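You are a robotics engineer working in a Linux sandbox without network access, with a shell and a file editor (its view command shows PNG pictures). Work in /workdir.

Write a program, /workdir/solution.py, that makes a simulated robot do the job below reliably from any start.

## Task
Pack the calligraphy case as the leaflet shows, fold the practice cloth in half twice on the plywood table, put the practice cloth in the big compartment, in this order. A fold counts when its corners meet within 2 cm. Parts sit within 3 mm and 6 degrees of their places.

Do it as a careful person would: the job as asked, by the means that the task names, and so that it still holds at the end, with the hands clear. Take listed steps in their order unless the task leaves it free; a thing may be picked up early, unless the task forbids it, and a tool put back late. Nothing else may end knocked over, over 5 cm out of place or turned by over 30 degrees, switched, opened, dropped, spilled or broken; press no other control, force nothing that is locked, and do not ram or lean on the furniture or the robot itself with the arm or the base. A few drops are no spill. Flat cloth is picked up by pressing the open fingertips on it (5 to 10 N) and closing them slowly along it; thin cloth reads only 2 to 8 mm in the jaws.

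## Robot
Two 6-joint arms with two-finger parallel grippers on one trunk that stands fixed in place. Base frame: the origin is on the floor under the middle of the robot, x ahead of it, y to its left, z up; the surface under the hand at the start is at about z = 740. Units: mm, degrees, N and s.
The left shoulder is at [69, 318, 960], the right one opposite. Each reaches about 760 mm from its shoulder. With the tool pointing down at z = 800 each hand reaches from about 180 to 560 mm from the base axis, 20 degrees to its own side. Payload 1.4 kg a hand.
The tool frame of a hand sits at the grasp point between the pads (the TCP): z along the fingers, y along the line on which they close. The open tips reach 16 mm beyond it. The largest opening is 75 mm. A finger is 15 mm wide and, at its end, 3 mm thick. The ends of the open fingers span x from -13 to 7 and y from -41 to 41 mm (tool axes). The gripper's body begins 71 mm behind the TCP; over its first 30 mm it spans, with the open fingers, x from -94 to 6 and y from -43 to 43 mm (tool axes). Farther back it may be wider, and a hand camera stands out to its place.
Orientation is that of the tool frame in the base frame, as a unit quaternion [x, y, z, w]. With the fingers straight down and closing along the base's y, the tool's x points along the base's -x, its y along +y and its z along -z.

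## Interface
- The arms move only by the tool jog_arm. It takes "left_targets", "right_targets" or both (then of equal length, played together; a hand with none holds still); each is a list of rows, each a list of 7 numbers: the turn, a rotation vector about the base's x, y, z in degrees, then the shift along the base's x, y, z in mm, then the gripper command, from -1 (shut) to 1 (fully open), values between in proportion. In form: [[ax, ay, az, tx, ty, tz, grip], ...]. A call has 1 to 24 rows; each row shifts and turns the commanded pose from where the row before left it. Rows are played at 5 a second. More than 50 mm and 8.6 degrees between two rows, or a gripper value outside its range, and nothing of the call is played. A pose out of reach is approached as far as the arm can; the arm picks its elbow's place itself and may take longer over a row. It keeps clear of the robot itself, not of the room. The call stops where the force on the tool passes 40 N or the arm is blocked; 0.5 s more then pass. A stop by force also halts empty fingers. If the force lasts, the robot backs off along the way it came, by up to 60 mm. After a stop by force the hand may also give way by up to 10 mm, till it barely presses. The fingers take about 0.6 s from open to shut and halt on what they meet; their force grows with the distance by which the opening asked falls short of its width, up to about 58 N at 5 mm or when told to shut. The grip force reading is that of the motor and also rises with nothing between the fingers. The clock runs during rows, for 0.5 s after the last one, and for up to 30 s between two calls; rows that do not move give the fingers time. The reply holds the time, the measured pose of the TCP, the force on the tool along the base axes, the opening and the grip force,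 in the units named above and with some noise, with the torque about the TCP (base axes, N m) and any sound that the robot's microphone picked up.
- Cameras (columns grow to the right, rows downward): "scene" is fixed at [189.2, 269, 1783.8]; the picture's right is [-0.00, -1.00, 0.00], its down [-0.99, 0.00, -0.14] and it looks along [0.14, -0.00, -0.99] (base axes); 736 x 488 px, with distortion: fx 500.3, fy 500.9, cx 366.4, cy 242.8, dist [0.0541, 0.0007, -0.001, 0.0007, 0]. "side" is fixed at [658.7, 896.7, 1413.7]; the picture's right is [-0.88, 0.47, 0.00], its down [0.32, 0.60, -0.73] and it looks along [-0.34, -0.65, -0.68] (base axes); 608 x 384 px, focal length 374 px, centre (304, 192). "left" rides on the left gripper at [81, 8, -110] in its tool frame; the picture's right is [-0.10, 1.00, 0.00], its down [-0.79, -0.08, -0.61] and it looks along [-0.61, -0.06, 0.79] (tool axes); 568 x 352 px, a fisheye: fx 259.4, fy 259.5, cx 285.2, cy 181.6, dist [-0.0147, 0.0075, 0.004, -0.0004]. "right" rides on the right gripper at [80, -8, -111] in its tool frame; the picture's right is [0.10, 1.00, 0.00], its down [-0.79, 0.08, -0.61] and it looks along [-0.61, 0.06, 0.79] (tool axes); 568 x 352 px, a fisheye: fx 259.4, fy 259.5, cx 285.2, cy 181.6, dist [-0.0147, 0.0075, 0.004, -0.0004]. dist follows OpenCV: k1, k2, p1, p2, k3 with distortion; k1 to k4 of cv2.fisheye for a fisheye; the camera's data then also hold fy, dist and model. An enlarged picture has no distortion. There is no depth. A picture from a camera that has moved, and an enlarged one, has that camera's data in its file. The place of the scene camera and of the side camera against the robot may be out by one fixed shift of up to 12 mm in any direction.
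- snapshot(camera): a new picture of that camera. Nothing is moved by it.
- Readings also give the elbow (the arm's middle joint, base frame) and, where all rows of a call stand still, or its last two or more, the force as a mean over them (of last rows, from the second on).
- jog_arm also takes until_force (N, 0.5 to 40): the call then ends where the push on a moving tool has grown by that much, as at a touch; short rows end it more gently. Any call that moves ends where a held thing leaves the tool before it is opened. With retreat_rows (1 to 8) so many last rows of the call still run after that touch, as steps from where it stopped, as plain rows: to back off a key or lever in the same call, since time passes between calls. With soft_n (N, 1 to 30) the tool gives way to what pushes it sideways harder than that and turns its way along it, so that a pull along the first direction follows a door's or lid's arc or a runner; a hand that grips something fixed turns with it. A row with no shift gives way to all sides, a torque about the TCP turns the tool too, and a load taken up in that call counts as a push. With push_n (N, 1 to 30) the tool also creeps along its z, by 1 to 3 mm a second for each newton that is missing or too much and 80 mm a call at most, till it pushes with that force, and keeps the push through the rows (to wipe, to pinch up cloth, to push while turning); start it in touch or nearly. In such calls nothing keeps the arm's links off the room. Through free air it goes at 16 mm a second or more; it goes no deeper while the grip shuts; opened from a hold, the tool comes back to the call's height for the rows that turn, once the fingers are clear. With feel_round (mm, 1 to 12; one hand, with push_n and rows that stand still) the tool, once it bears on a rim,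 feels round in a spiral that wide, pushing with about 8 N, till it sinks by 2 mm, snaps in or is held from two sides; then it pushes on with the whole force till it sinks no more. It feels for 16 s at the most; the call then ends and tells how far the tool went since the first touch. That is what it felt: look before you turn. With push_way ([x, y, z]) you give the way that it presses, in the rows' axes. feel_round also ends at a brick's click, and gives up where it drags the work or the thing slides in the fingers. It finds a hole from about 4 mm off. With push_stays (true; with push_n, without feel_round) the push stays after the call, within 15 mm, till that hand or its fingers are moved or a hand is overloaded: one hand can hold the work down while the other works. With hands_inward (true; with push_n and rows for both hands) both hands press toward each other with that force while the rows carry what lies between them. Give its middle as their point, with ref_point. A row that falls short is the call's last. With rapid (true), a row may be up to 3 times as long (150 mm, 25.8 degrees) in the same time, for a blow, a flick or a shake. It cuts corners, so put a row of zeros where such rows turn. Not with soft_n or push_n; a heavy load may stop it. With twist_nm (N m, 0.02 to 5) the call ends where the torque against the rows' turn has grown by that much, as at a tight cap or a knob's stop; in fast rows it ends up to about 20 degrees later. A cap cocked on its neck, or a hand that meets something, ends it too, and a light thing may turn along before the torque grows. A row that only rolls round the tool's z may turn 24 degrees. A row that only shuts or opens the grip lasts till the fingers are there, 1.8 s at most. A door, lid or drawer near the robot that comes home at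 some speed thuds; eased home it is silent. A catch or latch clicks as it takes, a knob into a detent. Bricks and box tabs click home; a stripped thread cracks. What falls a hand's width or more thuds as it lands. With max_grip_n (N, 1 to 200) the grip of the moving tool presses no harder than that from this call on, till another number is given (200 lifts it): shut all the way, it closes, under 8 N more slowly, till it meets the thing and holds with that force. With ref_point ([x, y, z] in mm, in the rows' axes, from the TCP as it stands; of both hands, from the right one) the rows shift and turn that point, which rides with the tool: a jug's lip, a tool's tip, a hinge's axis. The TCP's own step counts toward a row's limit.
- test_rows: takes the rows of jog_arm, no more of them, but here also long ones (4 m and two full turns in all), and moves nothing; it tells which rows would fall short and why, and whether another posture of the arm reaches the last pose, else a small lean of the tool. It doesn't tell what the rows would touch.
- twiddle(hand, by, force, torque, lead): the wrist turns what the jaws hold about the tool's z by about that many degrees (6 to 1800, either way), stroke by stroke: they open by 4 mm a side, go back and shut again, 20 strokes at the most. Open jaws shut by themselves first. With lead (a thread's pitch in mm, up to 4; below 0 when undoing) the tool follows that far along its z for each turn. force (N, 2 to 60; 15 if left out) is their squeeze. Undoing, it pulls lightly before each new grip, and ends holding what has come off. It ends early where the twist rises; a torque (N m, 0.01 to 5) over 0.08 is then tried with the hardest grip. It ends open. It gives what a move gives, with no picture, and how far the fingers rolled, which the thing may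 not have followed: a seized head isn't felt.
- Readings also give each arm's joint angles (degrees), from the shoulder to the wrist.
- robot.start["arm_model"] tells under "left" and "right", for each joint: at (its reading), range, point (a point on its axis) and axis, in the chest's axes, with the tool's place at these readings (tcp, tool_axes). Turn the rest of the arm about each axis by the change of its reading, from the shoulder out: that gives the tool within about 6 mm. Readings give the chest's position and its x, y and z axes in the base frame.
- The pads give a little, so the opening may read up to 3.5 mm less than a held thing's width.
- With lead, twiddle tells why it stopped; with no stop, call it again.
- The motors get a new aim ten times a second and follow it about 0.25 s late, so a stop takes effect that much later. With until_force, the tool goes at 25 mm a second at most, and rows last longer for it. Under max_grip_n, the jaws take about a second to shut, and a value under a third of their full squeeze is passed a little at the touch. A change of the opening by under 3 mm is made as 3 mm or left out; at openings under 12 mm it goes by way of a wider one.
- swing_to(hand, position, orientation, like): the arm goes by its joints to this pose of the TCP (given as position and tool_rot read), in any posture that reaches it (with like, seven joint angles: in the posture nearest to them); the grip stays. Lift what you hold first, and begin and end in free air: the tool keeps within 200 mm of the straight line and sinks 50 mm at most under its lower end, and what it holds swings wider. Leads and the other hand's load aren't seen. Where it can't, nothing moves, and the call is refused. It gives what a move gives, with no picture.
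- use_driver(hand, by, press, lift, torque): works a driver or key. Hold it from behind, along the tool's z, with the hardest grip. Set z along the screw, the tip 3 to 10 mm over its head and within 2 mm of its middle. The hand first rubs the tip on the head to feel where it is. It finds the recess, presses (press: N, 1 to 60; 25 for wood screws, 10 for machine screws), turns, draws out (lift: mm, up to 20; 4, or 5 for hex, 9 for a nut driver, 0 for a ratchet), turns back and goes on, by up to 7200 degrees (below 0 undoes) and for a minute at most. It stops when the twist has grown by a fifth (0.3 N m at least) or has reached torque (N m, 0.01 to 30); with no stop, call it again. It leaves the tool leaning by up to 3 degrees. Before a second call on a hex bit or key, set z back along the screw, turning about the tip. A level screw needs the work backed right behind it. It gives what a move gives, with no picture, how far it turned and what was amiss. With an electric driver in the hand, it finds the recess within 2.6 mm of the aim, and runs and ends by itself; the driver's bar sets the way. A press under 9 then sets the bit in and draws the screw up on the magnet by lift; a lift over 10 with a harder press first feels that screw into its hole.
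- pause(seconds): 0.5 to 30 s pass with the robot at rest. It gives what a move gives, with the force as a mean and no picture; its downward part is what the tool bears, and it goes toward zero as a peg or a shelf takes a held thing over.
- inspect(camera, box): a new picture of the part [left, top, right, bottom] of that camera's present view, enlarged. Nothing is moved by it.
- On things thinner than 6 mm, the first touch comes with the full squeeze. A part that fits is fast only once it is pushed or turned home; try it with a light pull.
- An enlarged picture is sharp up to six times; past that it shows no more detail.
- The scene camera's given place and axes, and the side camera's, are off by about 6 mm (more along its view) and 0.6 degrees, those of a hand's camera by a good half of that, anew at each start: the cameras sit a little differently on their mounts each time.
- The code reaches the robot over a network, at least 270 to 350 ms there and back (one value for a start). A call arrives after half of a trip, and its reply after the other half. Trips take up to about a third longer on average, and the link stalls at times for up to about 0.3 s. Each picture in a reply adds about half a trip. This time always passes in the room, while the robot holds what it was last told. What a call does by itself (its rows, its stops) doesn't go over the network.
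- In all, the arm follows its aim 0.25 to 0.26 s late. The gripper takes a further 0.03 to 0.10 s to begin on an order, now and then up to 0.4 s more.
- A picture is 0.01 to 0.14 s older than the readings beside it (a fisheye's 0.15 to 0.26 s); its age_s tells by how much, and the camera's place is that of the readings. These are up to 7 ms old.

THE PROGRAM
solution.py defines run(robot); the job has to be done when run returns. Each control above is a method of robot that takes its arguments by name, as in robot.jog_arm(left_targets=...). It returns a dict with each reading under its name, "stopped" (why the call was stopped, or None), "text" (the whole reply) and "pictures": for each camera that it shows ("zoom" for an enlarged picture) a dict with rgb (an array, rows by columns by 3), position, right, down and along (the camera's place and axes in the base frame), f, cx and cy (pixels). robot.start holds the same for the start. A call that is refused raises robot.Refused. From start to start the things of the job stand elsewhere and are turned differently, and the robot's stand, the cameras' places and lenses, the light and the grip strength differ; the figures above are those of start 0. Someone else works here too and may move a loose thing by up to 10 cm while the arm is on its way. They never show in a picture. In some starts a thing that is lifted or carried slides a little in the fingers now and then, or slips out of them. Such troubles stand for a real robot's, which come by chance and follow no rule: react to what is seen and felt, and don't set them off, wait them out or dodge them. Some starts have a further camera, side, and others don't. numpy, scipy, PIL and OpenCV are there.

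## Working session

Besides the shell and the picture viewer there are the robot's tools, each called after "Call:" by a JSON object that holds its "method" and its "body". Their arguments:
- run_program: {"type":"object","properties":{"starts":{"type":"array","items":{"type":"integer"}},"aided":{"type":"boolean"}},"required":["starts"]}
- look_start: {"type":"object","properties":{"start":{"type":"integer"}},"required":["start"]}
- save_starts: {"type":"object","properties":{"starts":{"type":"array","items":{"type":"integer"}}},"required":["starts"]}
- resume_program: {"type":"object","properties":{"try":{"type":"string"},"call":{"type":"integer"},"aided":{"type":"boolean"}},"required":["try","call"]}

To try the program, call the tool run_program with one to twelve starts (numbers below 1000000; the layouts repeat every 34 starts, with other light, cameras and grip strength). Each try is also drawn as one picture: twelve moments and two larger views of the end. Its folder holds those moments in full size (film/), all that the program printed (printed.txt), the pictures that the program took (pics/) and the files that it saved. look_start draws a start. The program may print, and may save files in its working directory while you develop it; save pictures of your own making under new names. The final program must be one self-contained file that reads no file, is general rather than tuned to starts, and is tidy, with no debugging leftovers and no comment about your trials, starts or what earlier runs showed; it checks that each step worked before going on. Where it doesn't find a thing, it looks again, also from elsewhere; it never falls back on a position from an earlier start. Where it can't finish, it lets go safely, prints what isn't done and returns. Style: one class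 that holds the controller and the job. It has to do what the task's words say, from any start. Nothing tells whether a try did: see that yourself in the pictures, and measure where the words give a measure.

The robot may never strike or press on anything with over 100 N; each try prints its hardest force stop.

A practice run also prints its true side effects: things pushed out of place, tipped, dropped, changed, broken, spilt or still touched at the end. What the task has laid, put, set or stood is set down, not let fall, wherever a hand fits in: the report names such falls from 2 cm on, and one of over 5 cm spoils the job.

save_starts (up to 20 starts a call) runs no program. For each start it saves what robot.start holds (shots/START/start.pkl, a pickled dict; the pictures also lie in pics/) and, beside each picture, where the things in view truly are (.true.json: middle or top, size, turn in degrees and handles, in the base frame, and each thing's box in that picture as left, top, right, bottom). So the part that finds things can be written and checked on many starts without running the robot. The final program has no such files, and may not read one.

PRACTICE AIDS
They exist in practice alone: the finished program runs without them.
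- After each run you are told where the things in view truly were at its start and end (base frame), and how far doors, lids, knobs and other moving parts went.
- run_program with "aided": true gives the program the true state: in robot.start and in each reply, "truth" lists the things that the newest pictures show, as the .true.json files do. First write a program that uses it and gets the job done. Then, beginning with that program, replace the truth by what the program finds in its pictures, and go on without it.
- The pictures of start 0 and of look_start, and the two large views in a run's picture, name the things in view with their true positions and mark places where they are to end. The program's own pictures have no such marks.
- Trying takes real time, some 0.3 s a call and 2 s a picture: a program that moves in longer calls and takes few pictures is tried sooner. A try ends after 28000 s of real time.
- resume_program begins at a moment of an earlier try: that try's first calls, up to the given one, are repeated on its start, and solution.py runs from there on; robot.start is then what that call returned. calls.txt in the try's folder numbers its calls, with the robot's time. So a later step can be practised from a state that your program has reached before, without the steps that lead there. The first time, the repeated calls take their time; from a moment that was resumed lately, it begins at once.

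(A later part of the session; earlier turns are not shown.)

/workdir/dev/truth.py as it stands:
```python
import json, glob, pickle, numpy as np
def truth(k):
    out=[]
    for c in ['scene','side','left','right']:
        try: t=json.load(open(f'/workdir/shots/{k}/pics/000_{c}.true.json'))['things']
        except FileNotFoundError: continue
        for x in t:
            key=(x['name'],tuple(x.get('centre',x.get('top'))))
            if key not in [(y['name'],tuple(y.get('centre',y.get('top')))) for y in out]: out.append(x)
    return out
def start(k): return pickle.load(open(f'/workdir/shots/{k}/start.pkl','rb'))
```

```bash
cd /workdir; cat src/37_search.py src/50_find.py
```

```text
# ------------------------------------------------------------------------------- recognising parts

# Each colour's log red over green, log blue over green and log brightness, and their spreads.
COLOURS = {
    'plywood': ((0.17, -0.26, 0.0), (0.03, 0.04, 0.25)),
    'grey': ((0.0, 0.02, -0.08), (0.03, 0.045, 0.22)),
    'felt': ((0.73, -0.06, -0.45), (0.07, 0.04, 0.35)),
    'bamboo': ((0.19, -0.37, -0.28), (0.03, 0.04, 0.2)),
    'white': ((0.03, -0.01, 0.3), (0.03, 0.04, 0.2)),
    'ebony': ((0.21, -0.04, -0.88), (0.06, 0.04, 0.22)),
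    'tuft': ((0.31, -0.35, -0.35), (0.04, 0.05, 0.2)),
    'brass': ((0.23, -0.75, -0.5), (0.08, 0.17, 0.45)),
    'paste': ((1.0, 0.01, -0.6), (0.13, 0.04, 0.25)),
    'slate': ((0.0, 0.07, -0.95), (0.04, 0.04, 0.28)),
    'blue': ((-0.24, 0.53, -0.45), (0.09, 0.13, 0.35)),
    'rosewood': ((0.36, -0.08, -0.62), (0.08, 0.05, 0.22)),
    'jade': ((-0.12, -0.21, -0.2), (0.06, 0.07, 0.35)),
    'black': ((0.01, 0.01, -1.35), (0.06, 0.06, 0.35)),
    'cream': ((0.07, -0.17, -0.1), (0.03, 0.05, 0.3)),
}


def tints(rgb):
    red, green, blue = np.moveaxis(np.log(rgb + np.float32(3)), -1, 0)
    return np.stack([red - green, blue - green, (red + green + blue) / 3], -1)


def white_point(rgb):
    """The tints of a neutral grey in this picture, judged by the plywood."""
    tint, plywood = tints(rgb[::3, ::3]).reshape(-1, 3), np.array(COLOURS['plywood'][0])
    white = np.array([0.0, -0.04, 4.7])
    for width in (1.5, 1, 0.6):
        near = (np.abs(tint - white - plywood) < width * np.array([0.08, 0.1, 0.6])).all(1)
        if near.sum() > 50:
            white = np.median(tint[near], 0) - plywood
    return white


def likeness(rgb, white, names):
    """How likely each pixel is to have one of the named colours rather than another."""
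    tint = (tints(rgb) - white).astype(np.float32)
    odds = {name: (1 + (((tint - np.float32(mean)) / np.float32(spread)) ** 2).sum(-1) / 8) ** -5
            for name, (mean, spread) in COLOURS.items()}
    return np.nan_to_num(sum(odds[name] for name in names) / (sum(odds.values()) + 1e-3))


def find_slab(view, length, width, z, trait, sides=4, low=(60, -700), high=(860, 950)):
    """The pose of the rectangle at whose sides a trait of the colours rises most, going inward.

    With three sides, the rectangle's far side does not count.
    """
    cell = 3.0
    tint = cv2.GaussianBlur(trait(plan_view(view, low, high, TABLE + z, cell)), (0, 0), 0.8)
    centre = (tint.shape[1] / 2, tint.shape[0] / 2)
    a, b = round(length / cell / 2), round(width / cell / 2)
    best = None
    for yaw in range(-30, 31, 2):
        spin = cv2.getRotationMatrix2D(centre, -yaw, 1)
        image = cv2.warpAffine(tint, spin, tint.shape[::-1], borderValue=np.nan)
        score = 1
        for axis, sign in ((0, 1), (1, 1), (1, -1), (0, -1))[:sides]:
            rise = sign * (np.roll(image, -1, axis) - np.roll(image, 1, axis))
            side = cv2.blur(np.nan_to_num(np.clip(rise, 0, 0.25), nan=0.04), ((2 * b, 1), (1, 2 * a))[axis])
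            score = score * np.roll(side + 0.03 * (4 - sides) * axis, sign * (a, b)[axis], axis)
        score[:a + 1] = score[-a - 1:] = score[:, :b] = score[:, -b:] = 0
        row, column = np.unravel_index(score.argmax(), score.shape)
        if best is None or score.max() > best[0]:
            place = cv2.invertAffineTransform(spin) @ (column, row, 1)
            best = score.max(), shift([*(low + cell * place[::-1]), TABLE]) @ turn(Z, yaw)
    return best[1]


def find_leaflet(view, case):
    """The pose of the leaflet's foot, where the plywood meets white paper behind the case."""
    def paper(rgb):
        return (likeness(rgb, view.white, ['white', 'grey']) - likeness(rgb, view.white, ['plywood'])) / 6

    x, y = origin(case.pose)[:2]
    slab = find_slab(view, 30, 420, 5, paper, 3, (x + 135, y - 300), (x + 380, y + 900))
    return slab @ shift((-15, 0, 0))


def shadow(view, points, z):
    """Where the points appear on the plane at height z."""
    eye = origin(eye_pose(view))
    return (eye + (points - eye) * ((z - eye[2]) / (points[:, 2] - eye[2]))[:, None])[:, :2]


def cover(image, points, value):
    """Paint the convex hull of points that are given as rows and columns."""
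    hull = cv2.convexHull(np.round(points[:, ::-1] * 16).astype(np.int32))
    return cv2.fillConvexPoly(image, hull, value, cv2.LINE_8, 4)


def find_table(view):
    """The corners of the table top, as far as it is seen."""
    cell, low = 4.0, np.array([100.0, -700.0])
    wood = likeness(plan_view(view, low, (900, 950), TABLE, cell), view.white, ['plywood', 'bamboo'])
    wood = cv2.morphologyEx(np.uint8(wood > 0.5), cv2.MORPH_OPEN, np.ones((3, 3)))
    _, labels, sizes, _ = cv2.connectedComponentsWithStats(cv2.dilate(wood, np.ones((9, 9))))
    cells = np.argwhere(wood * (labels == 1 + sizes[1:, cv2.CC_STAT_AREA].argmax()))
    return low + cell * cells[ConvexHull(cells).vertices]


def colour_plan(colours, view, low, high, z, cell, others):
    """A plan of where the colours show, with the other bodies blanked, but for case and board."""
    plan = likeness(plan_view(view, low, high, z, cell), view.white, colours).astype(np.float32)
    for body in others:
        if not any(body.shape is shape for shape in (CASE, BOARD, RAILS)):
            cover(plan, (shadow(view, apply(body.pose, body.shape.points), z) - low) / cell, 0)
    return plan


def colour_spots(part, view, table, others, count=5):
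    """The places on the table where the part's main colour shows most."""
    cell, z, low = 3.0, TABLE + 20, table.min(0)
    size = np.sort(np.ptp(part.shape.points, axis=0))
    plan = colour_plan(part.colours[:1], view, low, table.max(0), z, cell, others)
    blobs = cv2.GaussianBlur(plan, (0, 0), size[1] / 4 / cell)
    blobs -= cv2.GaussianBlur(plan, (0, 0), size[1] / cell)
    blobs *= cover(np.zeros_like(blobs), (table - low) / cell, 1)
    spots = []
    for _ in range(count):
        row, column = np.unravel_index(blobs.argmax(), blobs.shape)
        spots.append(np.array([*(low + cell * np.array([row, column])), z]))
        cv2.circle(blobs, (int(column), int(row)), round(size[2] * 0.7 / cell), -1, -1)
    return spots


def guesses(part, view, spot, reach, cell, field, others):
    """Poses within reach of a spot at which the part's silhouette fits its colours, best first."""
    half = 1.3 * part.radius + 12
    low, high = spot[:2] - half - reach, spot[:2] + half + reach + cell
    plan = colour_plan(part.colours, view, low, high, spot[2], cell, others)
    ring = np.ones((2 * round(4 / cell) + 1,) * 2, np.uint8)
    floor = spot[2] - headroom(field, spot)
    found = []
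    for number, stance in enumerate(part.stances):
        repeats = part.symmetry if stance[2, 2] > 0.5 else 2 if part.symmetry else 1
        for yaw in np.arange(0, 360 / repeats, 4 if part.radius > 60 else 9) if repeats else [0]:
            pose = turn(Z, yaw) @ stance
            pose = shift([*spot[:2], floor - apply(pose, part.shape.points)[:, 2].min()]) @ pose
            inside = np.zeros((int(2 * half / cell),) * 2, np.float32)
            for solid in part.shape.solids:
                cover(inside, (shadow(view, apply(pose, solid), spot[2]) - spot[:2] + half) / cell, 1)
            around = cv2.dilate(inside, ring) - inside
            pattern = inside / max(inside.sum(), 1) - around / max(around.sum(), 1)
            score = cv2.matchTemplate(plan, pattern, cv2.TM_CCORR)
            slide = np.array(np.unravel_index(score.argmax(), score.shape)) * cell - reach
            found.append(Record(score=score.max(), stance=number, pose=shift([*slide, 0]) @ pose))
    return sorted(found, key=lambda guess: -guess.score)


def squared(pose, way, axis=None):
    """The pose turned the shortest way till one of its axes, or the given one, points that way."""
    axes = np.hstack([pose[:3, :3], -pose[:3, :3]]).T
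    axis = axes[(axes @ way).argmax()] if axis is None else axis
    turned = pose.copy()
    turned[:3, :3] = Rotation.align_vectors([way], [axis])[0].as_matrix() @ pose[:3, :3]
    return turned


def visible(view, points, bodies):
    """The pixels of those points that are in the picture and that no body hides."""
    points = points[in_picture(view, project(view, points))]
    for body in [*bodies, *riders(view)]:
        points = points[~hidden(body, origin(eye_pose(view)), points)]
    return project(view, points)


def agreement(part, view, others):
    """How much of the part's visible surface has its colours in the picture."""
    uv = visible(view, apply(part.pose, part.skin[::1 + len(part.skin) // 400]), [part, *others])
    if len(uv) < 10:
        return 0.0
    return likeness(sample(view.picture['rgb'], uv[None]), view.white, part.colours).mean()


def groove_side(part, view, others):
    """How much darker a line shows where the seal's groove belongs than at its other end."""
    across, depths = np.linspace(-7, 7, 8), []
    ring = np.array([p for a in across for s in (10, -10) for p in ((a, s, 0), (s, a, 0))])
    for end in (1, -1):
        profile = []
        for z in np.arange(19, 25.6, 0.5):
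            uv = visible(view, apply(part.pose, ring + end * z * UP), [part, *others])
            profile.append(np.log(sample(view.image, uv[None]).mean()) if len(uv) > 3 else np.nan)
        profile = np.array(profile)
        dips = np.minimum(profile[:-6], profile[6:]) - profile[3:-3]
        depths.append(np.nan_to_num(dips).max())
    return depths[0] - depths[1]


def judged(part, view, fit, others):
    edges, colour = fit.share[0] * min(1, fit.count[0] / 20), agreement(part, view, others)
    return Record(pose=part.pose, edges=edges, colour=colour, merit=edges * (0.4 + colour ** 0.5))


def fit_resting(part, view, pose, reach, field, others):
    """Fit a part that rests on the field, from a pose that is up to reach mm off."""
    scale = view.picture['f'] / norm(origin(pose) - origin(eye_pose(view)))
    spacing = max(2.5, 2 * scale)
    part.pose = settled(part, squared(pose, UP), field)
    steps = project(view, origin(part.pose) + np.diag([1.0, 1, 0]))
    slide = best_slide(view, [part], reach * scale, others, spacing)
    part.pose = shift([*np.linalg.solve((steps[:2] - steps[2]).T, slide), 0]) @ part.pose
    for reaches in ([4 * scale, 3 * scale, 2 * scale], [1.5 * scale, 3, 2]):
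        part.pose = settled(part, squared(part.pose, UP), field)
        lean = 0.5 if np.abs(part.pose[2, :3]).max() > 0.9999 else 4
        doubt = doubt_about(part.pose, shift(origin(part.pose)), [lean, lean, 8, 8, 8, 0.3 + lean / 4])
        fit = align([view], [part], [unknown(part, doubt)], np.maximum(reaches, 2), others, spacing)
    return judged(part, view, fit, others)


def fit_in_place(part, view, pose, others):
    """Fit a part that is about at this pose, whatever it rests on."""
    part.pose = pose
    doubt = doubt_about(pose, shift(origin(pose)), [1.5, 1.5, 2, 1.5, 1.5, 0.7])
    return judged(part, view, align([view], [part], [unknown(part, doubt)], [6, 4, 3, 2], others, 3), others)


def recognise(part, view, spot, reach, field, others, expected=None):
    """The best fit of a part within reach of a spot, where the part is then put."""
    ranked = guesses(part, view, spot, reach, 1.5, field, others)
    starts = []
    for guess in ranked:
        rivals = [other.pose for other in starts if other.stance == guess.stance]
        if guess.score >= ranked[0].score - 0.3 and len(rivals) < 3 and all(
                norm(untwist(inverse(pose) @ guess.pose)[:3]) > 12 for pose in rivals):
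            starts.append(guess)
    fits = [fit_resting(part, view, guess.pose, 7, field, others) for guess in starts]
    if expected is not None:
        fits += [fit_resting(part, view, expected, 5, field, others),
                 fit_in_place(part, view, expected, others)]
        for fit in fits[-2:]:
            fit.merit += 0.04
    best = max(fits, key=lambda fit: fit.merit)
    part.pose = best.pose
    if part.name == 'seal':
        if expected is not None and expected[:3, 2] @ part.pose[:3, 2] < 0:
            part.pose = part.pose @ turn(Y, 180)
        if groove_side(part, view, others) < -0.04:
            part.pose = part.pose @ turn(Y, 180)
    return Record(pose=part.pose, merit=best.merit, fits=fits)


def nearest_twin(part, pose, like):
    """Of the poses in which the part looks the same, the one nearest to another."""
    twins = pose @ turn(Z, np.arange(0, 360, 360 / (part.symmetry or 720)))
    if part.name == 'paperweight':
        twins = np.concatenate([twins, twins @ turn(X, 180)])
    elif 'brush' in part.name:
        twins = pose @ turn(X, np.arange(360))
    return twins[np.einsum('nij,ij->n', twins[:, :3, :3], like[:3, :3]).argmax()]


def headroom_needed(part, T):
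    """How far above a grasp the fingertips are clear of the part."""
    tips = apply(T, [(x, y, 16) for x in (-6, 6) for y in (-20, 20)])
    return float(np.clip(apply(part.pose, part.shape.points)[:, 2].max() - tips[:, 2].min() + 3, 8, 22))



    def prepare(self):
        for hand in SIDE:
            self.swing(hand, forward(hand, PARKED * [SIDE[hand], 1, 1, 1, 1, 1]))
        self.survey()
        for hand in ('right', 'left'):
            self.calibrate(hand)
            self.park(hand, 20)

    # ------------------------------------------------------------------------------- finding parts

    def look(self, hand):
        """A picture from a hand, set right by the case and the board, and whether those were seen."""
        arm, view = self.arms[hand], self.hand_view(hand)
        if arm.held:
            arm.held.pose = self.tool(hand) @ arm.hold
        view.placed = self.localise(hand, view, self.landmarks(), self.bodies())
        if arm.held:
            arm.held.pose = self.tool(hand) @ arm.hold
        return view

    def search(self, part, view, enlarge):
        """Seek a part all over the table in a picture; its pose is None if it is not there."""
        others = self.bodies(part)
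        field, blanked = height_field(others), [*others, self.leaflet]
        ranked = sorted((guesses(part, view, spot, part.radius, 3, field, blanked)[0]
                         for spot in colour_spots(part, view, self.table, blanked)),
                        key=lambda guess: -guess.score)
        best, tried = Record(merit=0.7, pose=None), []
        for guess in ranked:
            spot = origin(guess.pose)
            if guess.score > 0.15 and best.merit < 1 and all(norm(spot - old) > 15 for old in tried):
                tried.append(spot)
                close = self.scene_view(spot, 240 + 1.5 * part.radius) if enlarge else view
                best = max(best, recognise(part, close, spot, 12, field, others), key=lambda f: f.merit)
        part.pose = best.pose

    def survey(self):
        """Find the furniture and the loose parts from above."""
        for hand in SIDE:
            if self.table is not None:
                self.park(hand)
        before = self.case.pose
        whole = self.find_furniture()
        loose = [part for part in self.parts
                 if not part.packed and all(part is not arm.held for arm in self.arms.values())]
        for part in self.parts:
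            if part.packed:
                part.pose = self.case.pose @ inverse(before) @ part.pose
        for part in loose:
            part.pose = None
        for part in loose:
            self.search(part, whole, True)

    def seek(self, part):
        """Look for a lost part from above, then through the hands' cameras."""
        self.survey()
        spots = [('left', self.board, (0, 0, 0)), ('right', self.case, (0, -60, 0)),
                 ('left', self.board, (0, -260, 0)), ('right', self.case, (0, 180, 0)),
                 ('left', self.board, (-120, 100, 0)), ('left', self.board, (160, 60, 0))]
        for hand, body, spot in spots:
            if part.pose is None:
                self.take_turn(hand)
                self.travel(hand, self.gaze(hand, apply(body.pose, spot), 170, tilt=-5), 75)
                self.search(part, self.look(hand), False)
        if part.pose is None:
            raise RuntimeError(f'the {part.name} was not found')

    def inspect_part(self, hand, part):
        """Measure a resting part from close by. False, and no pose, if it is not about there."""
        view, others = self.look(hand), self.bodies(part)
        fit = recognise(part, view, origin(part.pose), 15, height_field(others), others, part.pose)
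        if fit.merit < 0.6:
            part.pose = None
        return view
```

```bash
cd /workdir; cat src/40_control.py
```

```text
class Job:
    """The controller of the robot and the job that it does."""

    def __init__(self, robot):
        self.robot = robot
        self.random = np.random.default_rng(0)
        self.arms = {hand: self.new_arm(hand) for hand in SIDE}
        self.overhead = Record(pose=camera_pose(robot.start['pictures']['scene']))
        self.whites = {}
        self.case, self.board, self.rails, self.leaflet = (
            Record(shape=shape, pose=None) for shape in (CASE, BOARD, RAILS, LEAFLET))
        self.trunk = Record(shape=TRUNK, pose=np.eye(4))
        self.table = None
        self.parts = make_parts()

    # ---------------------------------------------------------------------------------------- arms

    def new_arm(self, hand):
        start = self.robot.start
        pose = self.read_pose(start, hand)
        mount = inverse(pose) @ camera_pose(start['pictures'][hand])
        return Record(command=pose, q=backward(hand, pose), slack=np.zeros(6), grip=1.0,
                      gap=start[hand + '_finger_gap'], errors=ERROR_MEAN.copy(),
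                      doubt=np.diag(ERROR_SPREAD ** 2), leads=LEADS.copy(), given_mount=mount,
                      mount=mount, held=None, hold=None)

    @staticmethod
    def read_pose(reply, hand):
        T = shift(reply[hand + '_position'])
        T[:3, :3] = Rotation.from_quat(reply[hand + '_tool_rot']).as_matrix()
        return T

    def links(self, hand, errors=None):
        """The true angles of an arm's links."""
        arm = self.arms[hand]
        errors = arm.errors if errors is None else errors
        return arm.q + joint_errors(hand, arm.q, errors) + errors[LASH] * arm.slack

    def tool(self, hand):
        return true_pose(hand, self.links(hand), self.arms[hand].errors)

    def readings_for(self, hand, links):
        errors = self.arms[hand].errors
        return links - joint_errors(hand, links - joint_errors(hand, links, errors), errors)

    def reach_margin(self, hand, T):
        """Degrees left to the nearest joint limit at these tool poses; negative out of reach."""
        errors = self.arms[hand].errors
        q = true_links(hand, T, errors) - errors[OFFSET]
        return np.nan_to_num(np.minimum(q - JOINT_LOW, JOINT_HIGH - q).min(-1), nan=-90.0)

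    def note(self, reply):
        """Take over the readings of a reply. The local calibration fades with the way gone."""
        for hand, arm in self.arms.items():
            q = backward(hand, self.read_pose(reply, hand))
            gone = q - arm.q
            arm.q, arm.gap = q, reply[hand + '_finger_gap']
            kept = np.ones(36)
            kept[LOCAL] = np.exp(-norm(gone) / 50 - min(norm(gone), 1) / 12)
            arm.errors = arm.errors * kept
            arm.doubt = arm.doubt * np.outer(kept, kept) + np.diag((1 - kept ** 2) * ERROR_SPREAD ** 2)
        return reply

    def swing(self, hand, T):
        """Go through free air to a pose as it is read; this also fixes the commanded pose."""
        arm = self.arms[hand]
        before = arm.q
        self.note(self.robot.swing_to(hand=hand, position=origin(T).tolist(),
                                      orientation=Rotation.from_matrix(T[:3, :3]).as_quat().tolist()))
        arm.command = T
        arm.slack = np.clip(arm.slack + (arm.q - before) / 0.25, -1, 1)

    def send(self, commands, grips=None, **options):
        """Play commanded poses, a row each, for one hand or both. False if the arms were stopped."""
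        count = len(next(iter(commands.values())))
        rows = {}
        for hand, poses in commands.items():
            arm = self.arms[hand]
            before = np.concatenate([arm.command[None], poses[:-1]])
            grip = np.broadcast_to((grips or {}).get(hand, arm.grip), count)
            rows[hand + '_targets'] = np.c_[untwist(poses @ inverse(before))[:, :3],
                                            origin(poses) - origin(before), grip]
            arm.command, arm.grip = poses[-1], float(grip[-1])
        for part in np.array_split(np.arange(count), -(-count // 24)):
            reply = self.note(self.robot.jog_arm(
                **{key: value[part].tolist() for key, value in rows.items()}, **options))
            if reply['stopped'] or 'out of reach' in reply['text']:
                for hand in commands:
                    arm = self.arms[hand]
                    arm.command = forward(hand, arm.q)
                    arm.grip = float(rows[hand + '_targets'][part[-1], 6])
                return False
        return True

    def move(self, paths, pace=30.0, grips=None, learn=False):
        """Take one hand or both through true tool poses, by at most pace mm a row.

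        Each joint's command leads it by its friction and by what the load makes it sag, so that it
        arrives where it should. Slow moves through free air can teach the leads.
        """
        ways, counts = {}, 1
        for hand, path in paths.items():
            way = true_links(hand, np.reshape(path, (-1, 4, 4)), self.arms[hand].errors)
            if np.isnan(way).any():
                raise RuntimeError(f'a pose is out of the {hand} arm\'s reach')
            ways[hand] = way = np.vstack([self.links(hand), way])
            poses = forward(hand, way)
            steps = untwist(inverse(poses[:-1]) @ poses[1:])
            need = np.max([norm(steps[:, 3:]), 5 * norm(steps[:, :3]),
                           4 * np.abs(np.diff(way, axis=0)).max(1)], 0)
            counts = np.maximum(counts, np.ceil(need / pace).astype(int))
        aims = {}
        for hand, way in ways.items():
            arm = self.arms[hand]
            links = np.vstack([np.linspace(a, b, n + 1)[1:] for a, b, n in zip(way, way[1:], counts)])
            legs = np.diff(way, axis=0)
            senses = np.sign(legs) * (np.abs(legs) > 0.04)
            offsets = []
            for sense in senses:
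                arm.slack = np.where(sense == 0, arm.slack, sense)
                lead = (arm.leads[0] * (1 - sense) + arm.leads[1] * (1 + sense)) / 2
                offsets.append(lead - arm.errors[LASH] * arm.slack)
            aim = self.readings_for(hand, links) + np.repeat(offsets, counts, 0)
            if arm.held:
                torque = arm.held.mass * 9.81 * levers(hand, links, origin(arm.hold)) / 1000
                aim += np.degrees(torque / STIFFNESS)
            aim = np.clip(aim, JOINT_LOW + 0.3, JOINT_HIGH - 0.3)
            aims[hand] = np.vstack([backward(hand, arm.command), aim, aim[-1]])
        done = self.send(self.within_row_limits(aims), grips)
        for hand, way in ways.items():
            leg, short = way[-1] - way[-2], np.clip(way[-1] - self.links(hand), -1, 1)
            if done and learn:
                self.arms[hand].leads += 0.6 * short * np.array([leg < -0.5, leg > 0.5])
        return done

    @staticmethod
    def within_row_limits(aims):
        """Commanded poses along joint angles, with every step that is too long for a row halved."""
        while True:
            poses = {hand: forward(hand, q) for hand, q in aims.items()}
            steps = np.array([untwist(inverse(T[:-1]) @ T[1:]) for T in poses.values()])
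            long = np.flatnonzero(((norm(steps[..., :3]) > 8.4) | (norm(steps[..., 3:]) > 49)).any(0))
            if not len(long):
                return {hand: T[1:] for hand, T in poses.items()}
            aims = {hand: np.insert(q, long + 1, (q[long] + q[long + 1]) / 2, 0)
                    for hand, q in aims.items()}

    def set_gap(self, hand, gap, rows=1, **options):
        """Open or shut the fingers to a gap, over so many rows, with the arm at rest."""
        arm = self.arms[hand]
        grips = np.linspace(arm.grip, np.clip(gap / 37.5 - 1, -1, 1), rows + 1)[1:]
        return self.send({hand: np.repeat(arm.command[None], rows, 0)}, {hand: grips}, **options)

    def bodies(self, but=None):
        """The things whose places are known."""
        things = [self.case, self.board, self.rails, *self.parts]
        return [thing for thing in things if thing.pose is not None and thing is not but]

    def obstacles(self, but=None):
        return widened(height_field([*self.bodies(but), self.leaflet, self.trunk]), 2)

    def raised(self, hand, T, height):
        """The pose that much higher, and tilted outward or inward where the arm needs that."""
        bearing = turn(Z, heading(origin(T) - shoulder(hand)))
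        leans = np.array(sorted(range(-30, 61, 2), key=abs))
        tilted = (shift(origin(T) + height * UP) @ bearing @ turn(Y, -leans) @ inverse(bearing)
                  @ shift(-origin(T)) @ T)
        return tilted[np.minimum(self.reach_margin(hand, tilted), 2.5).argmax()]

    def travel(self, hand, T, gap=None):
        """Go to a pose by the lowest way that keeps the hand and its load clear of everything."""
        arm, here = self.arms[hand], self.tool(hand)
        field = self.obstacles(arm.held)
        points = hand_points(arm.gap, 75 - arm.gap)[0]
        if arm.held:
            points = np.vstack([points, apply(arm.hold, arm.held.skin[::5])])
        lowest = min(here[2, 3], T[2, 3])
        for level in lowest + np.arange(0, 200, 10):
            ends = [self.raised(hand, E, level - E[2, 3]) if level > E[2, 3] else E for E in (here, T)]
            way = np.linspace(*true_links(hand, np.array(ends), arm.errors), 30)
            if headroom(field, apply(true_pose(hand, way, arm.errors), points)).min() > 16:
                break
        grips = None if gap is None else {hand: min(gap / 37.5 - 1, 1)}
        return self.move({hand: [*ends, T]}, 24 if arm.held else 36, grips)

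    def park(self, hand, bearing=PARKED[0]):
        """Take an arm out of the way, to its own side."""
        q = np.r_[SIDE[hand] * bearing, PARKED[1:]]
        arm = self.arms[hand]
        if np.abs(arm.q - q)[1:4].max() > 8 or SIDE[hand] * arm.q[0] < bearing - 8:
            self.travel(hand, true_pose(hand, q, arm.errors))

    # ------------------------------------------------------------------------------------- cameras

    def white(self, camera, picture):
        if camera not in self.whites:
            self.whites[camera] = white_point(picture['rgb'])
        return self.whites[camera]

    def scene_view(self, centre=None, width=None):
        """A picture from above: all of it, or enlarged so that it spans width mm about a point."""
        if centre is None:
            picture = self.robot.snapshot(camera='scene')['pictures']['scene']
            return make_view(picture, self.overhead, white=self.white('scene', picture))
        lens = self.robot.start['pictures']['scene']
        size = np.array(lens['rgb'].shape[1::-1], float)
        seen = apply(inverse(self.overhead.pose), centre)
        box = size * np.clip(width * lens['f'] / seen[2] / size[0], 1 / 6, 1)
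        corner = np.clip(pixels(lens, seen) - box / 2, 0, size - box)
        reply = self.robot.inspect(camera='scene', box=np.r_[corner, corner + box].astype(int).tolist())
        picture = reply['pictures']['zoom']
        given = inverse(camera_pose(lens)) @ camera_pose(picture)
        return make_view(picture, self.overhead, given, self.whites['scene'])

    def hand_view(self, hand):
        """A picture from a hand at rest, on a carrier that stands for the tool."""
        arm = self.arms[hand]
        for _ in range(4):
            picture = self.robot.snapshot(camera=hand)['pictures'][hand]
            pose = camera_pose(picture) @ inverse(arm.given_mount)
            crept = norm(origin(pose) - origin(forward(hand, arm.q)))
            arm.q = backward(hand, pose)
            if crept < 1.0:
                break
        return make_view(picture, Record(pose=self.tool(hand)), arm.mount, self.white(hand, picture),
                         [gripper_blocker(arm.gap)])

    def tool_doubt(self, hand):
        """How the tool's pose varies with the arm's errors, and the covariance that results."""
        arm = self.arms[hand]
        back = inverse(self.tool(hand))
        varied = [true_pose(hand, self.links(hand, e), e) for e in arm.errors + 0.01 * np.eye(36)]
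        slope = untwist(back @ np.array(varied)).T / 0.01
        return slope, slope @ arm.doubt @ slope.T + np.diag([0.02] * 3 + [0.05] * 3) ** 2

    def localise(self, hand, view, landmarks, others=()):
        """Find the tool's pose from the landmarks in its picture and calibrate the arm with it."""
        arm, tool = self.arms[hand], view.carrier
        slope, doubt = self.tool_doubt(hand)
        expected, best = tool.pose, None
        spread = np.sqrt(np.diag(doubt))
        blur = view.picture['f'] * (np.radians(spread[:3].max()) + spread[3:].max() / 250)
        span = float(np.clip(2 * blur, 4, 30))
        for attempt in range(16 if span > 10 else 4):
            scatter = self.random.multivariate_normal(np.zeros(6), doubt) * min(attempt, 2) * 0.6
            tool.pose = expected @ twist(scatter)
            if span > 10 or attempt:
                u, v = np.degrees(best_slide(view, landmarks, max(span, 10), others) / view.picture['f'])
                tool.pose = tool.pose @ view.mount @ twist([v, -u, 0, 0, 0, 0]) @ inverse(view.mount)
            reaches = [r for r in (10, 7, 5) if r < span or attempt] + [4, 3, 2]
            fit = align([view], landmarks, [unknown(tool, doubt, expected)], reaches, others, 6)
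            fit.met, fit.pose = fit.share @ fit.count / max(fit.count.sum(), 1), tool.pose
            if best is None or fit.met > best.met:
                best = fit
            if best.met > 0.75:
                break
        found = best.met > 0.6 and best.count.sum() > 40
        if found:
            gain = arm.doubt @ slope.T
            weight = best.information @ np.linalg.inv(np.eye(6) + doubt @ best.information)
            arm.errors = arm.errors + gain @ np.linalg.solve(doubt, untwist(inverse(expected) @ best.pose))
            arm.doubt = arm.doubt - gain @ weight @ gain.T
        tool.pose = self.tool(hand)
        return found

    def find_mount(self, hand, picture):
        """Fit the camera's place on the hand to the outline of the fingers."""
        arm = self.arms[hand]
        fingers = Record(shape=finger_outline(arm.gap), pose=np.eye(4))
        camera = Record(pose=None)
        view, best = make_view(picture, camera), (0, arm.mount)
        for depth in (0, 3, -3):
            camera.pose = arm.given_mount @ lift(depth)
            slide = best_slide(view, [fingers], 16, spacing=3) * 115 / picture['f']
            camera.pose = camera.pose @ shift([*-slide, 0])
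            prior = unknown(camera, [0.3] * 3 + [3] * 3, arm.given_mount)
            fit = align([view], [fingers], [prior], [6, 4, 3, 2, 2], spacing=2)
            best = max(best, (fit.share[0], camera.pose), key=lambda pair: pair[0])
        arm.mount = best[1]
        return best[0]

    # --------------------------------------------------------------------------- case, board, arms

    def find_furniture(self):
        """Locate the case and the board; their known sizes also set the scene camera right."""
        flat = [1e-3, 1e-3, 3, 20, 20, 1e-3]
        given = self.overhead.pose
        for _ in range(3):
            whole = self.scene_view()
            self.case.pose = find_slab(whole, 240, 366, 24, lambda rgb: tints(rgb)[..., 0])
            self.board.pose = find_slab(whole, 330, 240, BOARD_TOP, lambda rgb: tints(rgb) @ (-1, 1, 0))
            bodies = [self.case, self.board]
            unknowns = [unknown(body, flat) for body in bodies]
            unknowns.append(unknown(self.overhead, [0.5, 0.5, 0.4, 4, 4, 8], given))
            align([whole], bodies, unknowns, [4, 3, 2, 2], spacing=3)
            views = [self.scene_view(origin(body.pose), 600) for body in bodies]
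            fit = align(views, bodies, unknowns, [4, 3, 2, 2], spacing=3)
            if fit.share.min() > 0.55:
                self.rails.pose = self.board.pose
                self.leaflet.pose = find_leaflet(whole, self.case)
                self.table = find_table(whole)
                return whole
        raise RuntimeError('the case or the parts board was not found')

    def landmarks(self):
        return [self.case, self.board]

    def gaze(self, hand, target, height, swivel=0.0, tilt=10.0):
        """A tool pose at a height over the table, with the camera looking toward the target."""
        yaw = heading(target - shoulder(hand))
        for back in range(0, 400, 20):
            place = apply(turn(Z, yaw), (-back, 0, 0)) + (*target[:2], TABLE + height)
            T = hand_pose(place, yaw + swivel, tilt)
            if self.reach_margin(hand, T) > 4:
                break
        return T

    def calibrate(self, hand):
        """Show the case to an arm's camera from several poses, then the board to the left one."""
        side, case, board = SIDE[hand], self.case.pose, self.board.pose
        stops = [(apply(case, (-40, 60 * side, 0)), 190, 0, 10),
                 (apply(case, (-60, 40 + 90 * side, 0)), 140, 40 * side, 25),
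                 (apply(case, (-30, 70 + 130 * side, 0)), 130, -30 * side, 0)]
        if hand == 'left':
            stops += [(apply(board, (-30, -60, 0)), 190, 0, 10), (apply(board, (0, 0, 0)), 160, 40, 25)]
        found = 0
        for number, stop in enumerate(stops):
            self.swing(hand, self.gaze(hand, *stop))
            self.note(self.robot.pause(seconds=1.0))
            view = self.hand_view(hand)
            if not number:
                self.find_mount(hand, view.picture)
                view.mount = self.arms[hand].mount
            found += self.localise(hand, view, self.landmarks(), self.bodies())
        if found < 2:
            raise RuntimeError(f'the {hand} camera does not recognise the case')
```

```bash
cd /workdir; cat src/60_parts.py; cat dev/rig.py dev/t22.py dev/world.py dev/build.py
```

```text
    # -------------------------------------------------------------------------------- planning moves

    def seats(self, part):
        """Every pose in which the part would be packed."""
        base = self.case.pose if part.base is None else squared(part.base.pose, UP)
        packed = [other for other in self.parts if other.packed and other.name == part.name]
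        spins = turn(Z, np.arange(0, 360, 360 / (part.symmetry or 12)))
        return np.array([base @ seat @ spin for seat in part.seats for spin in spins
                         if all(norm(origin(base @ seat) - origin(o.pose)) > 20
                                for o in packed if o is not part)])

    def misfit(self, part, pose):
        """The seat nearest to a pose, how far the pose is beside it at most, and how far above."""
        seats = self.seats(part)
        if not part.symmetry:
            seats = seats[:1] @ turn(Z, heading((inverse(seats[0]) @ pose)[:3, 0]))
        points = part.shape.points[part.shape.points[:, 2] < 12 - part.height / 2 + 0.1]
        off = apply(pose, points) - apply(seats, points)
        k = norm(off).max(1).argmin()
        return Record(seat=seats[k], beside=norm(off[k, :, :2]).max(), above=off[k, :, 2].max())

    def stops(self, part, field):
        """Free, level places where the part can be set down on its way, and what each costs."""
        floors = [(self.case.pose @ shift(COMPARTMENT + (x, y, 0)), 0)
                  for x in (-65, 0, 65) for y in (-35, 0, 40)]
        if len(part.stances) > 1:
            floors += [(self.board.pose @ shift((x, y, BOARD_TOP)), 5)
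                       for x, y in ((-110, -60), (-20, -60), (70, -60), (110, 40))]
        poses, costs = [], []
        for floor, cost in floors:
            for number, stance in enumerate(part.stances):
                depth = apply(stance, part.shape.points)[:, 2].min()
                for yaw in range(0, 360, 30):
                    poses.append(floor @ turn(Z, yaw) @ lift(-depth) @ stance)
                    costs.append(cost + 5 * number)
        poses = np.array(poses)
        free = headroom(widened(field, 8), apply(poses, part.skin[::3])).min(1) > -1
        return poses[free], np.array(costs, float)[free]

    def strain(self, hand, poses, holds, field):
        """What each grasp costs on the part at each pose; infinite where it cannot be done."""
        T = poses[:, None] @ np.array([hold.pose for hold in holds])
        widths = np.broadcast_to([hold.width for hold in holds], T.shape[:2])
        tilt = angle_between(T[..., :3, 2], -UP)
        margin, room = np.full(tilt.shape, -1.0), np.full(tilt.shape, -1.0)
        near = tilt < 66
        margin[near] = np.minimum(self.reach_margin(hand, T[near]),
                                  self.reach_margin(hand, lift(HOVER) @ T[near]))
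        for width in np.unique(widths):
            points, keep_off = hand_points(width, 10)
            chosen = np.argwhere((margin > 2.5) & (widths == width))
            for i, j in (chunk.T for chunk in np.array_split(chosen, 1 + len(chosen) // 2000)):
                room[i, j] = (headroom(field, apply(T[i, j], points)) - keep_off).min(1)
        cost = ([hold.cost + 0.1 for hold in holds] + (tilt / 12) ** 2 + np.maximum(0, 10 - margin)
                + 2 * np.maximum(0, 2 - room))
        return np.where(room > 0, cost, np.inf)

    def plan(self, part):
        """The first grasp on the cheapest way to the part's seat, by way of stops where needed."""
        field = self.obstacles(part)
        stops, tolls = self.stops(part, field)
        seats = lift(part.drop) @ self.seats(part)
        poses = np.concatenate([stops, seats, part.pose[None]])
        strains = {hand: self.strain(hand, poses, part.grasps, field) for hand in SIDE}
        strains['left'][len(stops):-1] = np.inf
        strains['right'][len(stops):-1] *= [np.inf if hold.cost >= 10 else 2 for hold in part.grasps]
        to_go = np.r_[np.full(len(stops), np.inf), np.zeros(len(seats))]
        for _ in range(4):
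            totals = np.array([strain + (strain[:-1] + to_go[:, None]).min(0)
                               for strain in strains.values()])
            to_go[:len(stops)] = totals[:, :len(stops)].min((0, 2)) + tolls + 25
        choices = totals[:, -1] + [[12 * part.missed.count((hand, id(hold))) for hold in part.grasps]
                                   for hand in SIDE]
        if np.isinf(choices.min()):
            raise RuntimeError(f'no hand can take the {part.name} where it lies')
        side, k = np.unravel_index(choices.argmin(), choices.shape)
        return Record(hand=list(SIDE)[side], grasp=part.grasps[k], source=part.pose, to_go=to_go,
                      places=inverse(self.case.pose) @ poses[:-1], stops=len(stops))

    def destination(self, part, plan):
        """The best place for the part as the hand now holds it, and whether that is its seat."""
        hold = Record(pose=inverse(self.arms[plan.hand].hold), width=plan.grasp.width, cost=0)
        places, field = self.case.pose @ plan.places, self.obstacles(part)
        for grasp, slack in ((hold, 1.5), (plan.grasp, 0)):
            costs = self.strain(plan.hand, lift(slack) @ places, [grasp], field)[:, 0]
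            costs += np.minimum(plan.to_go, 1000)
            if plan.hand == 'left' or plan.grasp.cost >= 10:
                costs[plan.stops:] = np.inf
            if np.isfinite(costs.min()):
                return places[costs.argmin()], costs.argmin() >= plan.stops
        return plan.source, False

    def opening(self, T, width, field):
        """The widest gap, of a few, with which the fingers fit round the part at this tool pose."""
        for extra in (24, 18, 14):
            points, keep_off = hand_points(width, extra + 2)
            if width + extra <= 75 and (headroom(field, apply(lift(1.5) @ T, points)) > keep_off).all():
                return width + extra
        return width + 10

    # -------------------------------------------------------------------------------- handling parts

    def take_turn(self, hand):
        self.park('left' if hand == 'right' else 'right', 20)

    def run_up(self, hand, T, height):
        """A pose above another, from which every joint has some way to go."""
        errors = self.arms[hand].errors
        links, above = true_links(hand, np.array([T, lift(height) @ T]), errors)
        way = above - links
        way = np.where(way < 0, -1, 1) * np.maximum(np.abs(way), (0.6, 0.6, 0.6, 0.8, 0.8, 1.0))
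        return true_pose(hand, links + way, errors)

    def measure_hold(self, hand, view, resting=False):
        """Fit the pose of the held part in the hand. False if it is not seen there."""
        arm = self.arms[hand]
        part, tool = arm.held, self.tool(hand)
        others, expected, fits = self.bodies(part), tool @ arm.hold, []
        for spread, slips in ((0.5, [(0, 0)]), (4, grid((0, 12, -12), (0, 1)))):
            for pitch, slide in np.reshape(slips, (2, -1)).T:
                part.pose = tool @ turn(Y, pitch) @ arm.hold
                doubt = doubt_about(part.pose, tool, [0.7, 3 * spread, 0.7, spread, 0.4, spread])
                if resting:
                    floor = doubt_about(part.pose, shift(origin(part.pose)), [99, 99, 99, 99, 99, 0.4])
                    doubt = doubt_about(part.pose, tool, [1, 2 + spread, 1.5, 1 + spread, 0.6, 1 + spread])
                    doubt = np.linalg.inv(np.linalg.inv(doubt) + np.linalg.inv(floor))
                if slide:
                    steps = project(view, origin(part.pose) + np.array([tool[:3, 0], 0 * UP]))
                    way = steps[0] - steps[1]
                    slid = best_slide(view, [part], 24, others, 4) @ way / (way @ way)
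                    part.pose = shift(slid * tool[:3, 0]) @ part.pose
                reaches = [9, 6, 4, 3, 2] if spread > 1 else [5, 3, 2]
                fit = align([view], [part], [unknown(part, doubt, expected)], reaches, others, 3)
                fits.append(Record(edges=fit.share[0] - 0.06 * len(fits[:1]), pose=part.pose))
            if fits[0].edges > 0.8:
                break
        best = max(fits, key=lambda fit: fit.edges)
        part.pose = best.pose if best.edges > 0.4 else expected
        arm.hold = inverse(tool) @ part.pose
        return best.edges > 0.4

    def holds(self, hand, width):
        return width - 5 < self.arms[hand].gap < width + 4

    def pick(self, part, plan):
        """Take up a part. False if it was not as planned, and the hand is empty."""
        hand, grasp = plan.hand, plan.grasp
        arm, field = self.arms[hand], self.obstacles(part)
        self.take_turn(hand)
        gap = self.opening(part.pose @ grasp.pose, grasp.width, field)
        if not self.travel(hand, lift(HOVER) @ part.pose @ grasp.pose, max(gap, 45)):
            raise RuntimeError(f'the {hand} arm was stopped on its way')
        self.inspect_part(hand, part)
        if part.pose is None:
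            return False
        part.pose = nearest_twin(part, part.pose, plan.source)
        change = untwist(inverse(plan.source) @ part.pose)
        if (norm(change[:3]) > 12 or norm(change[3:]) > 10
                or np.isinf(self.strain(hand, lift(0.7) @ part.pose[None], [grasp], field))):
            return False
        T = part.pose @ grasp.pose
        above = lift(headroom_needed(part, T)) @ T
        grips = {hand: self.opening(T, grasp.width, field) / 37.5 - 1}
        for _ in range(3):
            self.move({hand: [self.run_up(hand, above, 10), above]}, 6, grips, learn=True)
            if norm(origin(self.tool(hand) - above)[:2]) < 2:
                break
        self.move({hand: T}, 6)
        if self.tool(hand)[2, 3] > T[2, 3] + 1.2:
            self.move({hand: T}, 6)
        if norm(origin(self.tool(hand) - T)) < 5:
            self.set_gap(hand, grasp.width - 1, 3)
            self.set_gap(hand, 0, 2)
        if not self.holds(hand, grasp.width):
            part.missed.append((hand, id(grasp)))
            self.release(hand, gap)
            self.inspect_part(hand, part)
            return False
        hold = inverse(self.tool(hand)) @ part.pose
        hold = squared(hold, np.array([0.0, 1, 0]), hold[:3, :3] @ grasp.pose[:3, 1])
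        arm.held, arm.hold = part, shift((0, -apply(hold, origin(grasp.pose))[1], 0)) @ hold
        self.measure_hold(hand, self.look(hand), resting=True)
        return True

    def release(self, hand, gap):
        """Open the fingers to a gap and lift the hand clear."""
        arm = self.arms[hand]
        if arm.held:
            arm.held.pose = self.tool(hand) @ arm.hold
        arm.grip, arm.held = max(arm.grip, (arm.gap - 4) / 37.5 - 1), None
        self.set_gap(hand, gap, 4)
        here = self.tool(hand)
        self.move({hand: [lift(12) @ here, self.raised(hand, here, HOVER + 10)]}, 10)

    def set_down(self, hand, T):
        """Lower the held part onto a floor, with the tool at this pose."""
        for _ in range(2):
            if not self.move({hand: [self.run_up(hand, lift(7) @ T, 10), lift(7) @ T]}, 7, learn=True):
                return
            if norm(origin(self.tool(hand) - T) - 7 * UP) < 3:
                break
        for depth in (1.5, 3, 5):
            if not self.move({hand: lift(-depth) @ T}, 3) or self.tool(hand)[2, 3] < T[2, 3] + 1:
                return

    def insert(self, hand, part):
        """Line the held part up over its seat and lower it in. False if it did not go in."""
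        arm = self.arms[hand]
        over = part.depth + 3
        for attempt in range(6):
            seat = self.misfit(part, part.pose).seat
            T = lift(over) @ seat @ inverse(arm.hold)
            if not self.move({hand: [self.run_up(hand, T, 10), T]}, 5, learn=True):
                return False
            view = self.look(hand)
            if not view.placed or not self.measure_hold(hand, view):
                return False
            if self.misfit(part, part.pose).beside > (1.5 if part.drop else 0.6) + 0.15 * attempt:
                continue
            if not self.move({hand: lift(part.drop - 2) @ seat @ inverse(arm.hold)}, 3):
                return False
            self.measure_hold(hand, self.look(hand))
            if self.misfit(part, part.pose).above < part.drop + 2.5:
                return True
        return False

    def carry(self, part, plan):
        """Bring the held part to its seat or to a stop on the way, and let go of it there."""
        hand, arm, width = plan.hand, self.arms[plan.hand], plan.grasp.width
        self.move({hand: [lift(8) @ self.tool(hand), self.raised(hand, self.tool(hand), HOVER)]}, 8)
        for _ in range(4):
            if not self.holds(hand, width):
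                break
            place, final = self.destination(part, plan)
            hover = self.raised(hand, place @ inverse(arm.hold), HOVER - 10 + final * part.depth)
            if not self.travel(hand, hover):
                continue
            view = self.look(hand)
            if not view.placed:
                self.survey()
                continue
            self.measure_hold(hand, view)
            if self.reach_margin(hand, place @ inverse(arm.hold)) < 1:
                continue
            if not final:
                self.set_down(hand, place @ inverse(arm.hold))
            elif not self.insert(hand, part):
                plan.to_go[plan.stops:] += 40
                self.move({hand: self.raised(hand, self.tool(hand), 20)}, 8)
                continue
            if self.holds(hand, width):
                self.release(hand, self.opening(self.tool(hand), width, self.obstacles(part)))
                part.pose = self.misfit(part, part.pose).seat if final else part.pose
                self.inspect_part(hand, part)
                return
        if self.holds(hand, width):
            raise RuntimeError(f'the {part.name} could not be set down')
        self.release(hand, 75)
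        part.pose = None

    def pack(self, part):
        for _ in range(12):
            if part.pose is None:
                self.seek(part)
            fit = self.misfit(part, part.pose)
            part.packed = fit.beside < 2.8 and fit.above < 2.5
            if part.packed:
                return
            plan = self.plan(part)
            if self.pick(part, plan):
                self.carry(part, plan)
        raise RuntimeError(f'the {part.name} would not go into its place')
"""dev only: recording proxy, replay, tracing, drawing"""
import os
os.environ['OMP_NUM_THREADS']=os.environ['OPENBLAS_NUM_THREADS']='1'
import sys,pickle,time,copy,functools,traceback,numpy as np,cv2
sys.path.insert(0,'/workdir/dev')
import main as M
from main import *
np.set_printoptions(precision=2,suppress=True,linewidth=220)
def pack(r):
    r=dict(r); r['pictures']={k:{**p,'rgb':cv2.imencode('.png',p['rgb'],[cv2.IMWRITE_PNG_COMPRESSION,1])[1]} for k,p in (r.get('pictures') or {}).items()}; return r
def unpack(r):
    r=dict(r); r['pictures']={k:{**p,'rgb':cv2.imdecode(p['rgb'],1)} for k,p in (r.get('pictures') or {}).items()}; return r
STATE=Record(f=None,n=0,t=0,truth={},depth=0,job=None)
def log(*a):
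    print(f'[{STATE.n:3d} {STATE.t:5.0f}]'+' '*STATE.depth,*a,file=STATE.f or sys.stdout,flush=True)
def seen(r):
    STATE.t=r.get('time_s',STATE.t)
    if r.get('truth'): STATE.truth=r['truth']
class Recorder:
    def __init__(s,robot):
        s.robot=robot; s.start=robot.start; s.Refused=robot.Refused; s.f=open('calls.pkl','wb'); pickle.dump(('start',{},pack(s.start)),s.f); STATE.f=open('log.txt','w'); seen(s.start)
    def __getattr__(s,name):
        def call(**kw):
            try: r=getattr(s.robot,name)(**kw)
            except s.Refused as e:
                log('REFUSED',name,e); pickle.dump((name,kw,str(e)),s.f); s.f.flush(); raise
            STATE.n+=1; seen(r); pickle.dump((name,kw,pack(r)),s.f); s.f.flush()
            if r.get('stopped') or 'out of reach' in r.get('text',''): log('STOP',name,r['text'][:300].replace('\n',' | '))
            return r
        return call
def calls(d):
    f=open(d+'/calls.pkl','rb'); out=[]
    while True:
        try: out.append(pickle.load(f))
        except (EOFError,pickle.UnpicklingError): return out
class Done(BaseException): pass
class Replay:
    class Refused(Exception): pass
    def __init__(s,d,until=None): s.c=calls(d); s.start=unpack(s.c[0][2]); s.k=0; s.until=until; STATE.n=0; seen(s.start)
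    def __getattr__(s,name):
        def call(**kw):
            s.k+=1
            if s.k>=len(s.c) or s.c[s.k][0]!=name or (s.until and STATE.n>=s.until): raise Done(s.k,name)
            r=s.c[s.k][2]
            if isinstance(r,str): raise s.Refused(r)
            STATE.n+=1; seen(r); return unpack(r)
        return call
def after(owner,name,fn,before=None):
    old=getattr(owner,name); static=isinstance(getattr(owner,'__dict__',{}).get(name),staticmethod)
    @functools.wraps(old)
    def new(*a,**k):
        pre=before(*a,**k) if before else None
        r=old(*a,**k)
        try: fn(r,*a,**k) if not before else fn(r,pre,*a,**k)
        except Exception: log('trace error',traceback.format_exc())
        return r
    setattr(owner,name,staticmethod(new) if static else new)
def draw(view,bodies,scale=1,others=(),colour=(0,255,0)):
    im=cv2.resize(view.picture['rgb'][:,:,::-1],None,fx=scale,fy=scale,interpolation=cv2.INTER_CUBIC)
    for b in bodies:
        for u in outline(view,b,3/scale,[*bodies,*others]).uv: cv2.circle(im,tuple(int(round(x*16)) for x in (u+.5)*scale-.5),8,colour,-1,cv2.LINE_AA,4)
    return im
LAST=Record(fit=None,n=0)
def keep(r,*a,**k): LAST.fit=r; LAST.n+=1
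after(M,'align',keep)
def pre(s,hand,view,*a,**k): LAST.n=0; return view.carrier.pose,time.process_time(),np.sqrt(np.diag(s.tool_doubt(hand)[1]))
after(Job,'localise',lambda r,p,s,hand,view,*a,**k:log('localise',hand,r,'tries',LAST.n,LAST.fit.count,LAST.fit.share,'corr',untwist(inverse(p[0])@view.carrier.pose),'sd',p[2],'cpu',round(time.process_time()-p[1],2)),pre)
after(Job,'find_mount',lambda r,s,hand,*a:log('mount',hand,r,origin(s.arms[hand].mount),untwist(inverse(s.arms[hand].given_mount)@s.arms[hand].mount)))
after(Job,'find_furniture',lambda r,s:log('case',untwist(s.case.pose),'board',untwist(s.board.pose),LAST.fit.share,'cam',untwist(inverse(camera_pose(s.robot.start['pictures']['scene']))@s.overhead.pose)))
def moved(r,s,paths,*a,**k):
    for h,p in paths.items():
        T=np.reshape(p,(-1,4,4))[-1]; N=s.tool(h); arm=s.arms[h]
        log('move',h,'' if r else 'STOPPED','to',origin(T).round(1),'err',(origin(N)-origin(T)).round(1),untwist(N@inverse(T))[:3].round(1),'lead',(backward(h,arm.command)-arm.q).round(1),'gap',arm.gap)
after(Job,'move',moved)
from world import *
import re
class Fake:
    start=start(0)
def describe(j,p,plan):
    T=p.pose@plan.grasp.pose; arm=j.arms[plan.hand]; arm.hold=inverse(plan.grasp.pose); place,final=j.destination(p,plan); U=place@plan.grasp.pose
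    return place,final,f"{plan.hand[0]}{angle_between(T[:3,2],-UP):.0f}>{angle_between(U[:3,2],-UP):.0f}"+('' if final else 'B' if place[1,3]>j.board.pose[1,3]-130 else 'C')
for k in map(int,sys.argv[1:]):
    j=Job(Fake); W=world(truth(k)); j.case.pose,j.board.pose,j.rails.pose=W.case.pose,W.board.pose,W.board.pose
    pic=start(k)['pictures']['scene']; v=make_view(pic,Record(pose=camera_pose(pic)),white=white_point(pic['rgb'])); j.leaflet.pose=find_leaflet(v,j.case)
    for p,w in zip(j.parts,W.parts): p.pose=w.pose
    out=[]; t0=time.process_time()
    for p in j.parts:
        st=[]
        for _ in range(5):
            try: plan=j.plan(p)
            except RuntimeError:
                F=j.obstacles(p); T=p.pose@np.array([g.pose for g in p.grasps]); m=np.minimum(j.reach_margin('left',T),j.reach_margin('left',lift(HOVER)@T))
                room=np.array([(headroom(F,apply(t,hand_points(g.width,10)[0]))-hand_points(g.width,10)[1]).min() for t,g in zip(T,p.grasps)])
                st.append(f'NONE({p.name} at {origin(p.pose).round()} r={norm(origin(p.pose)[:2]-(60,300)):.0f} lean {angle_between(p.pose[:3,2],UP):.0f} margin {m[room>0].max(initial=-99):.0f}/{m.max():.0f} room {room[m>2.5].max(initial=-99):.1f} n={np.isfinite(j.strain("left",p.pose[None],p.grasps,F)).sum()})'); break
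            place,final,txt=describe(j,p,plan); st.append(txt); p.pose=place
            if final: break
        p.pose=j.seats(p)[0] if not final else lift(-p.drop)@p.pose; p.packed=True; out.append(' '.join(st))
    print(k,' | '.join(o for o in out if 'NONE' in o or o.count('>')!=2 or max(map(int,re.findall(r'\d+',o)))>30),flush=True)
from rig import *
from truth import truth,start
NAME={'beige writing brush':0,'brown writing brush':1,'brass paperweight':2,'seal paste pot':4,'ink stone':5,'paste pot cover':6,'ink stone cover':7,'stone seal':8,'black ink bottle':9}
PARTS=make_parts()
def world(t,tw=np.eye(4)):
    """bodies at their true poses (lying parts may be the wrong way round)"""
    b=[x for x in t if x['name']=='calligraphy parts board'][0]; B=tw@shift([*b['centre'][:2],740])@turn(Z,(b['yaw']+45)%90-45)
    c=[x for x in t if x['name']=='big compartment'][0]; C=tw@shift([c['top'][0],c['top'][1]-95,740])
    board,rails,case=Record(shape=BOARD,pose=B),Record(shape=RAILS,pose=B),Record(shape=CASE,pose=C)
    F=height_field([board,rails,case]); P=[copy.copy(p) for p in PARTS]
    for x in t:
        if x['name'] in NAME:
            k=NAME[x['name']]; k+=P[k].pose is not None; p=P[k]; T=tw@shift(x['centre'])@turn(Z,x['yaw']+90)
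            if x['tilt']>60 and k>1: T=T@p.stances[1]
            if x['tilt']>60 and k>7: T=tw@shift(x['centre'])@turn(Z,x['yaw']+90)@p.stances[1]
            p.pose=settled(p,T,F); p.true=x
    return Record(board=board,rails=rails,case=case,parts=P,field=F)
import glob
open('/workdir/dev/main.py','w').write(''.join(open(f).read() for f in sorted(glob.glob('/workdir/src/[0-9]*.py'))))
```

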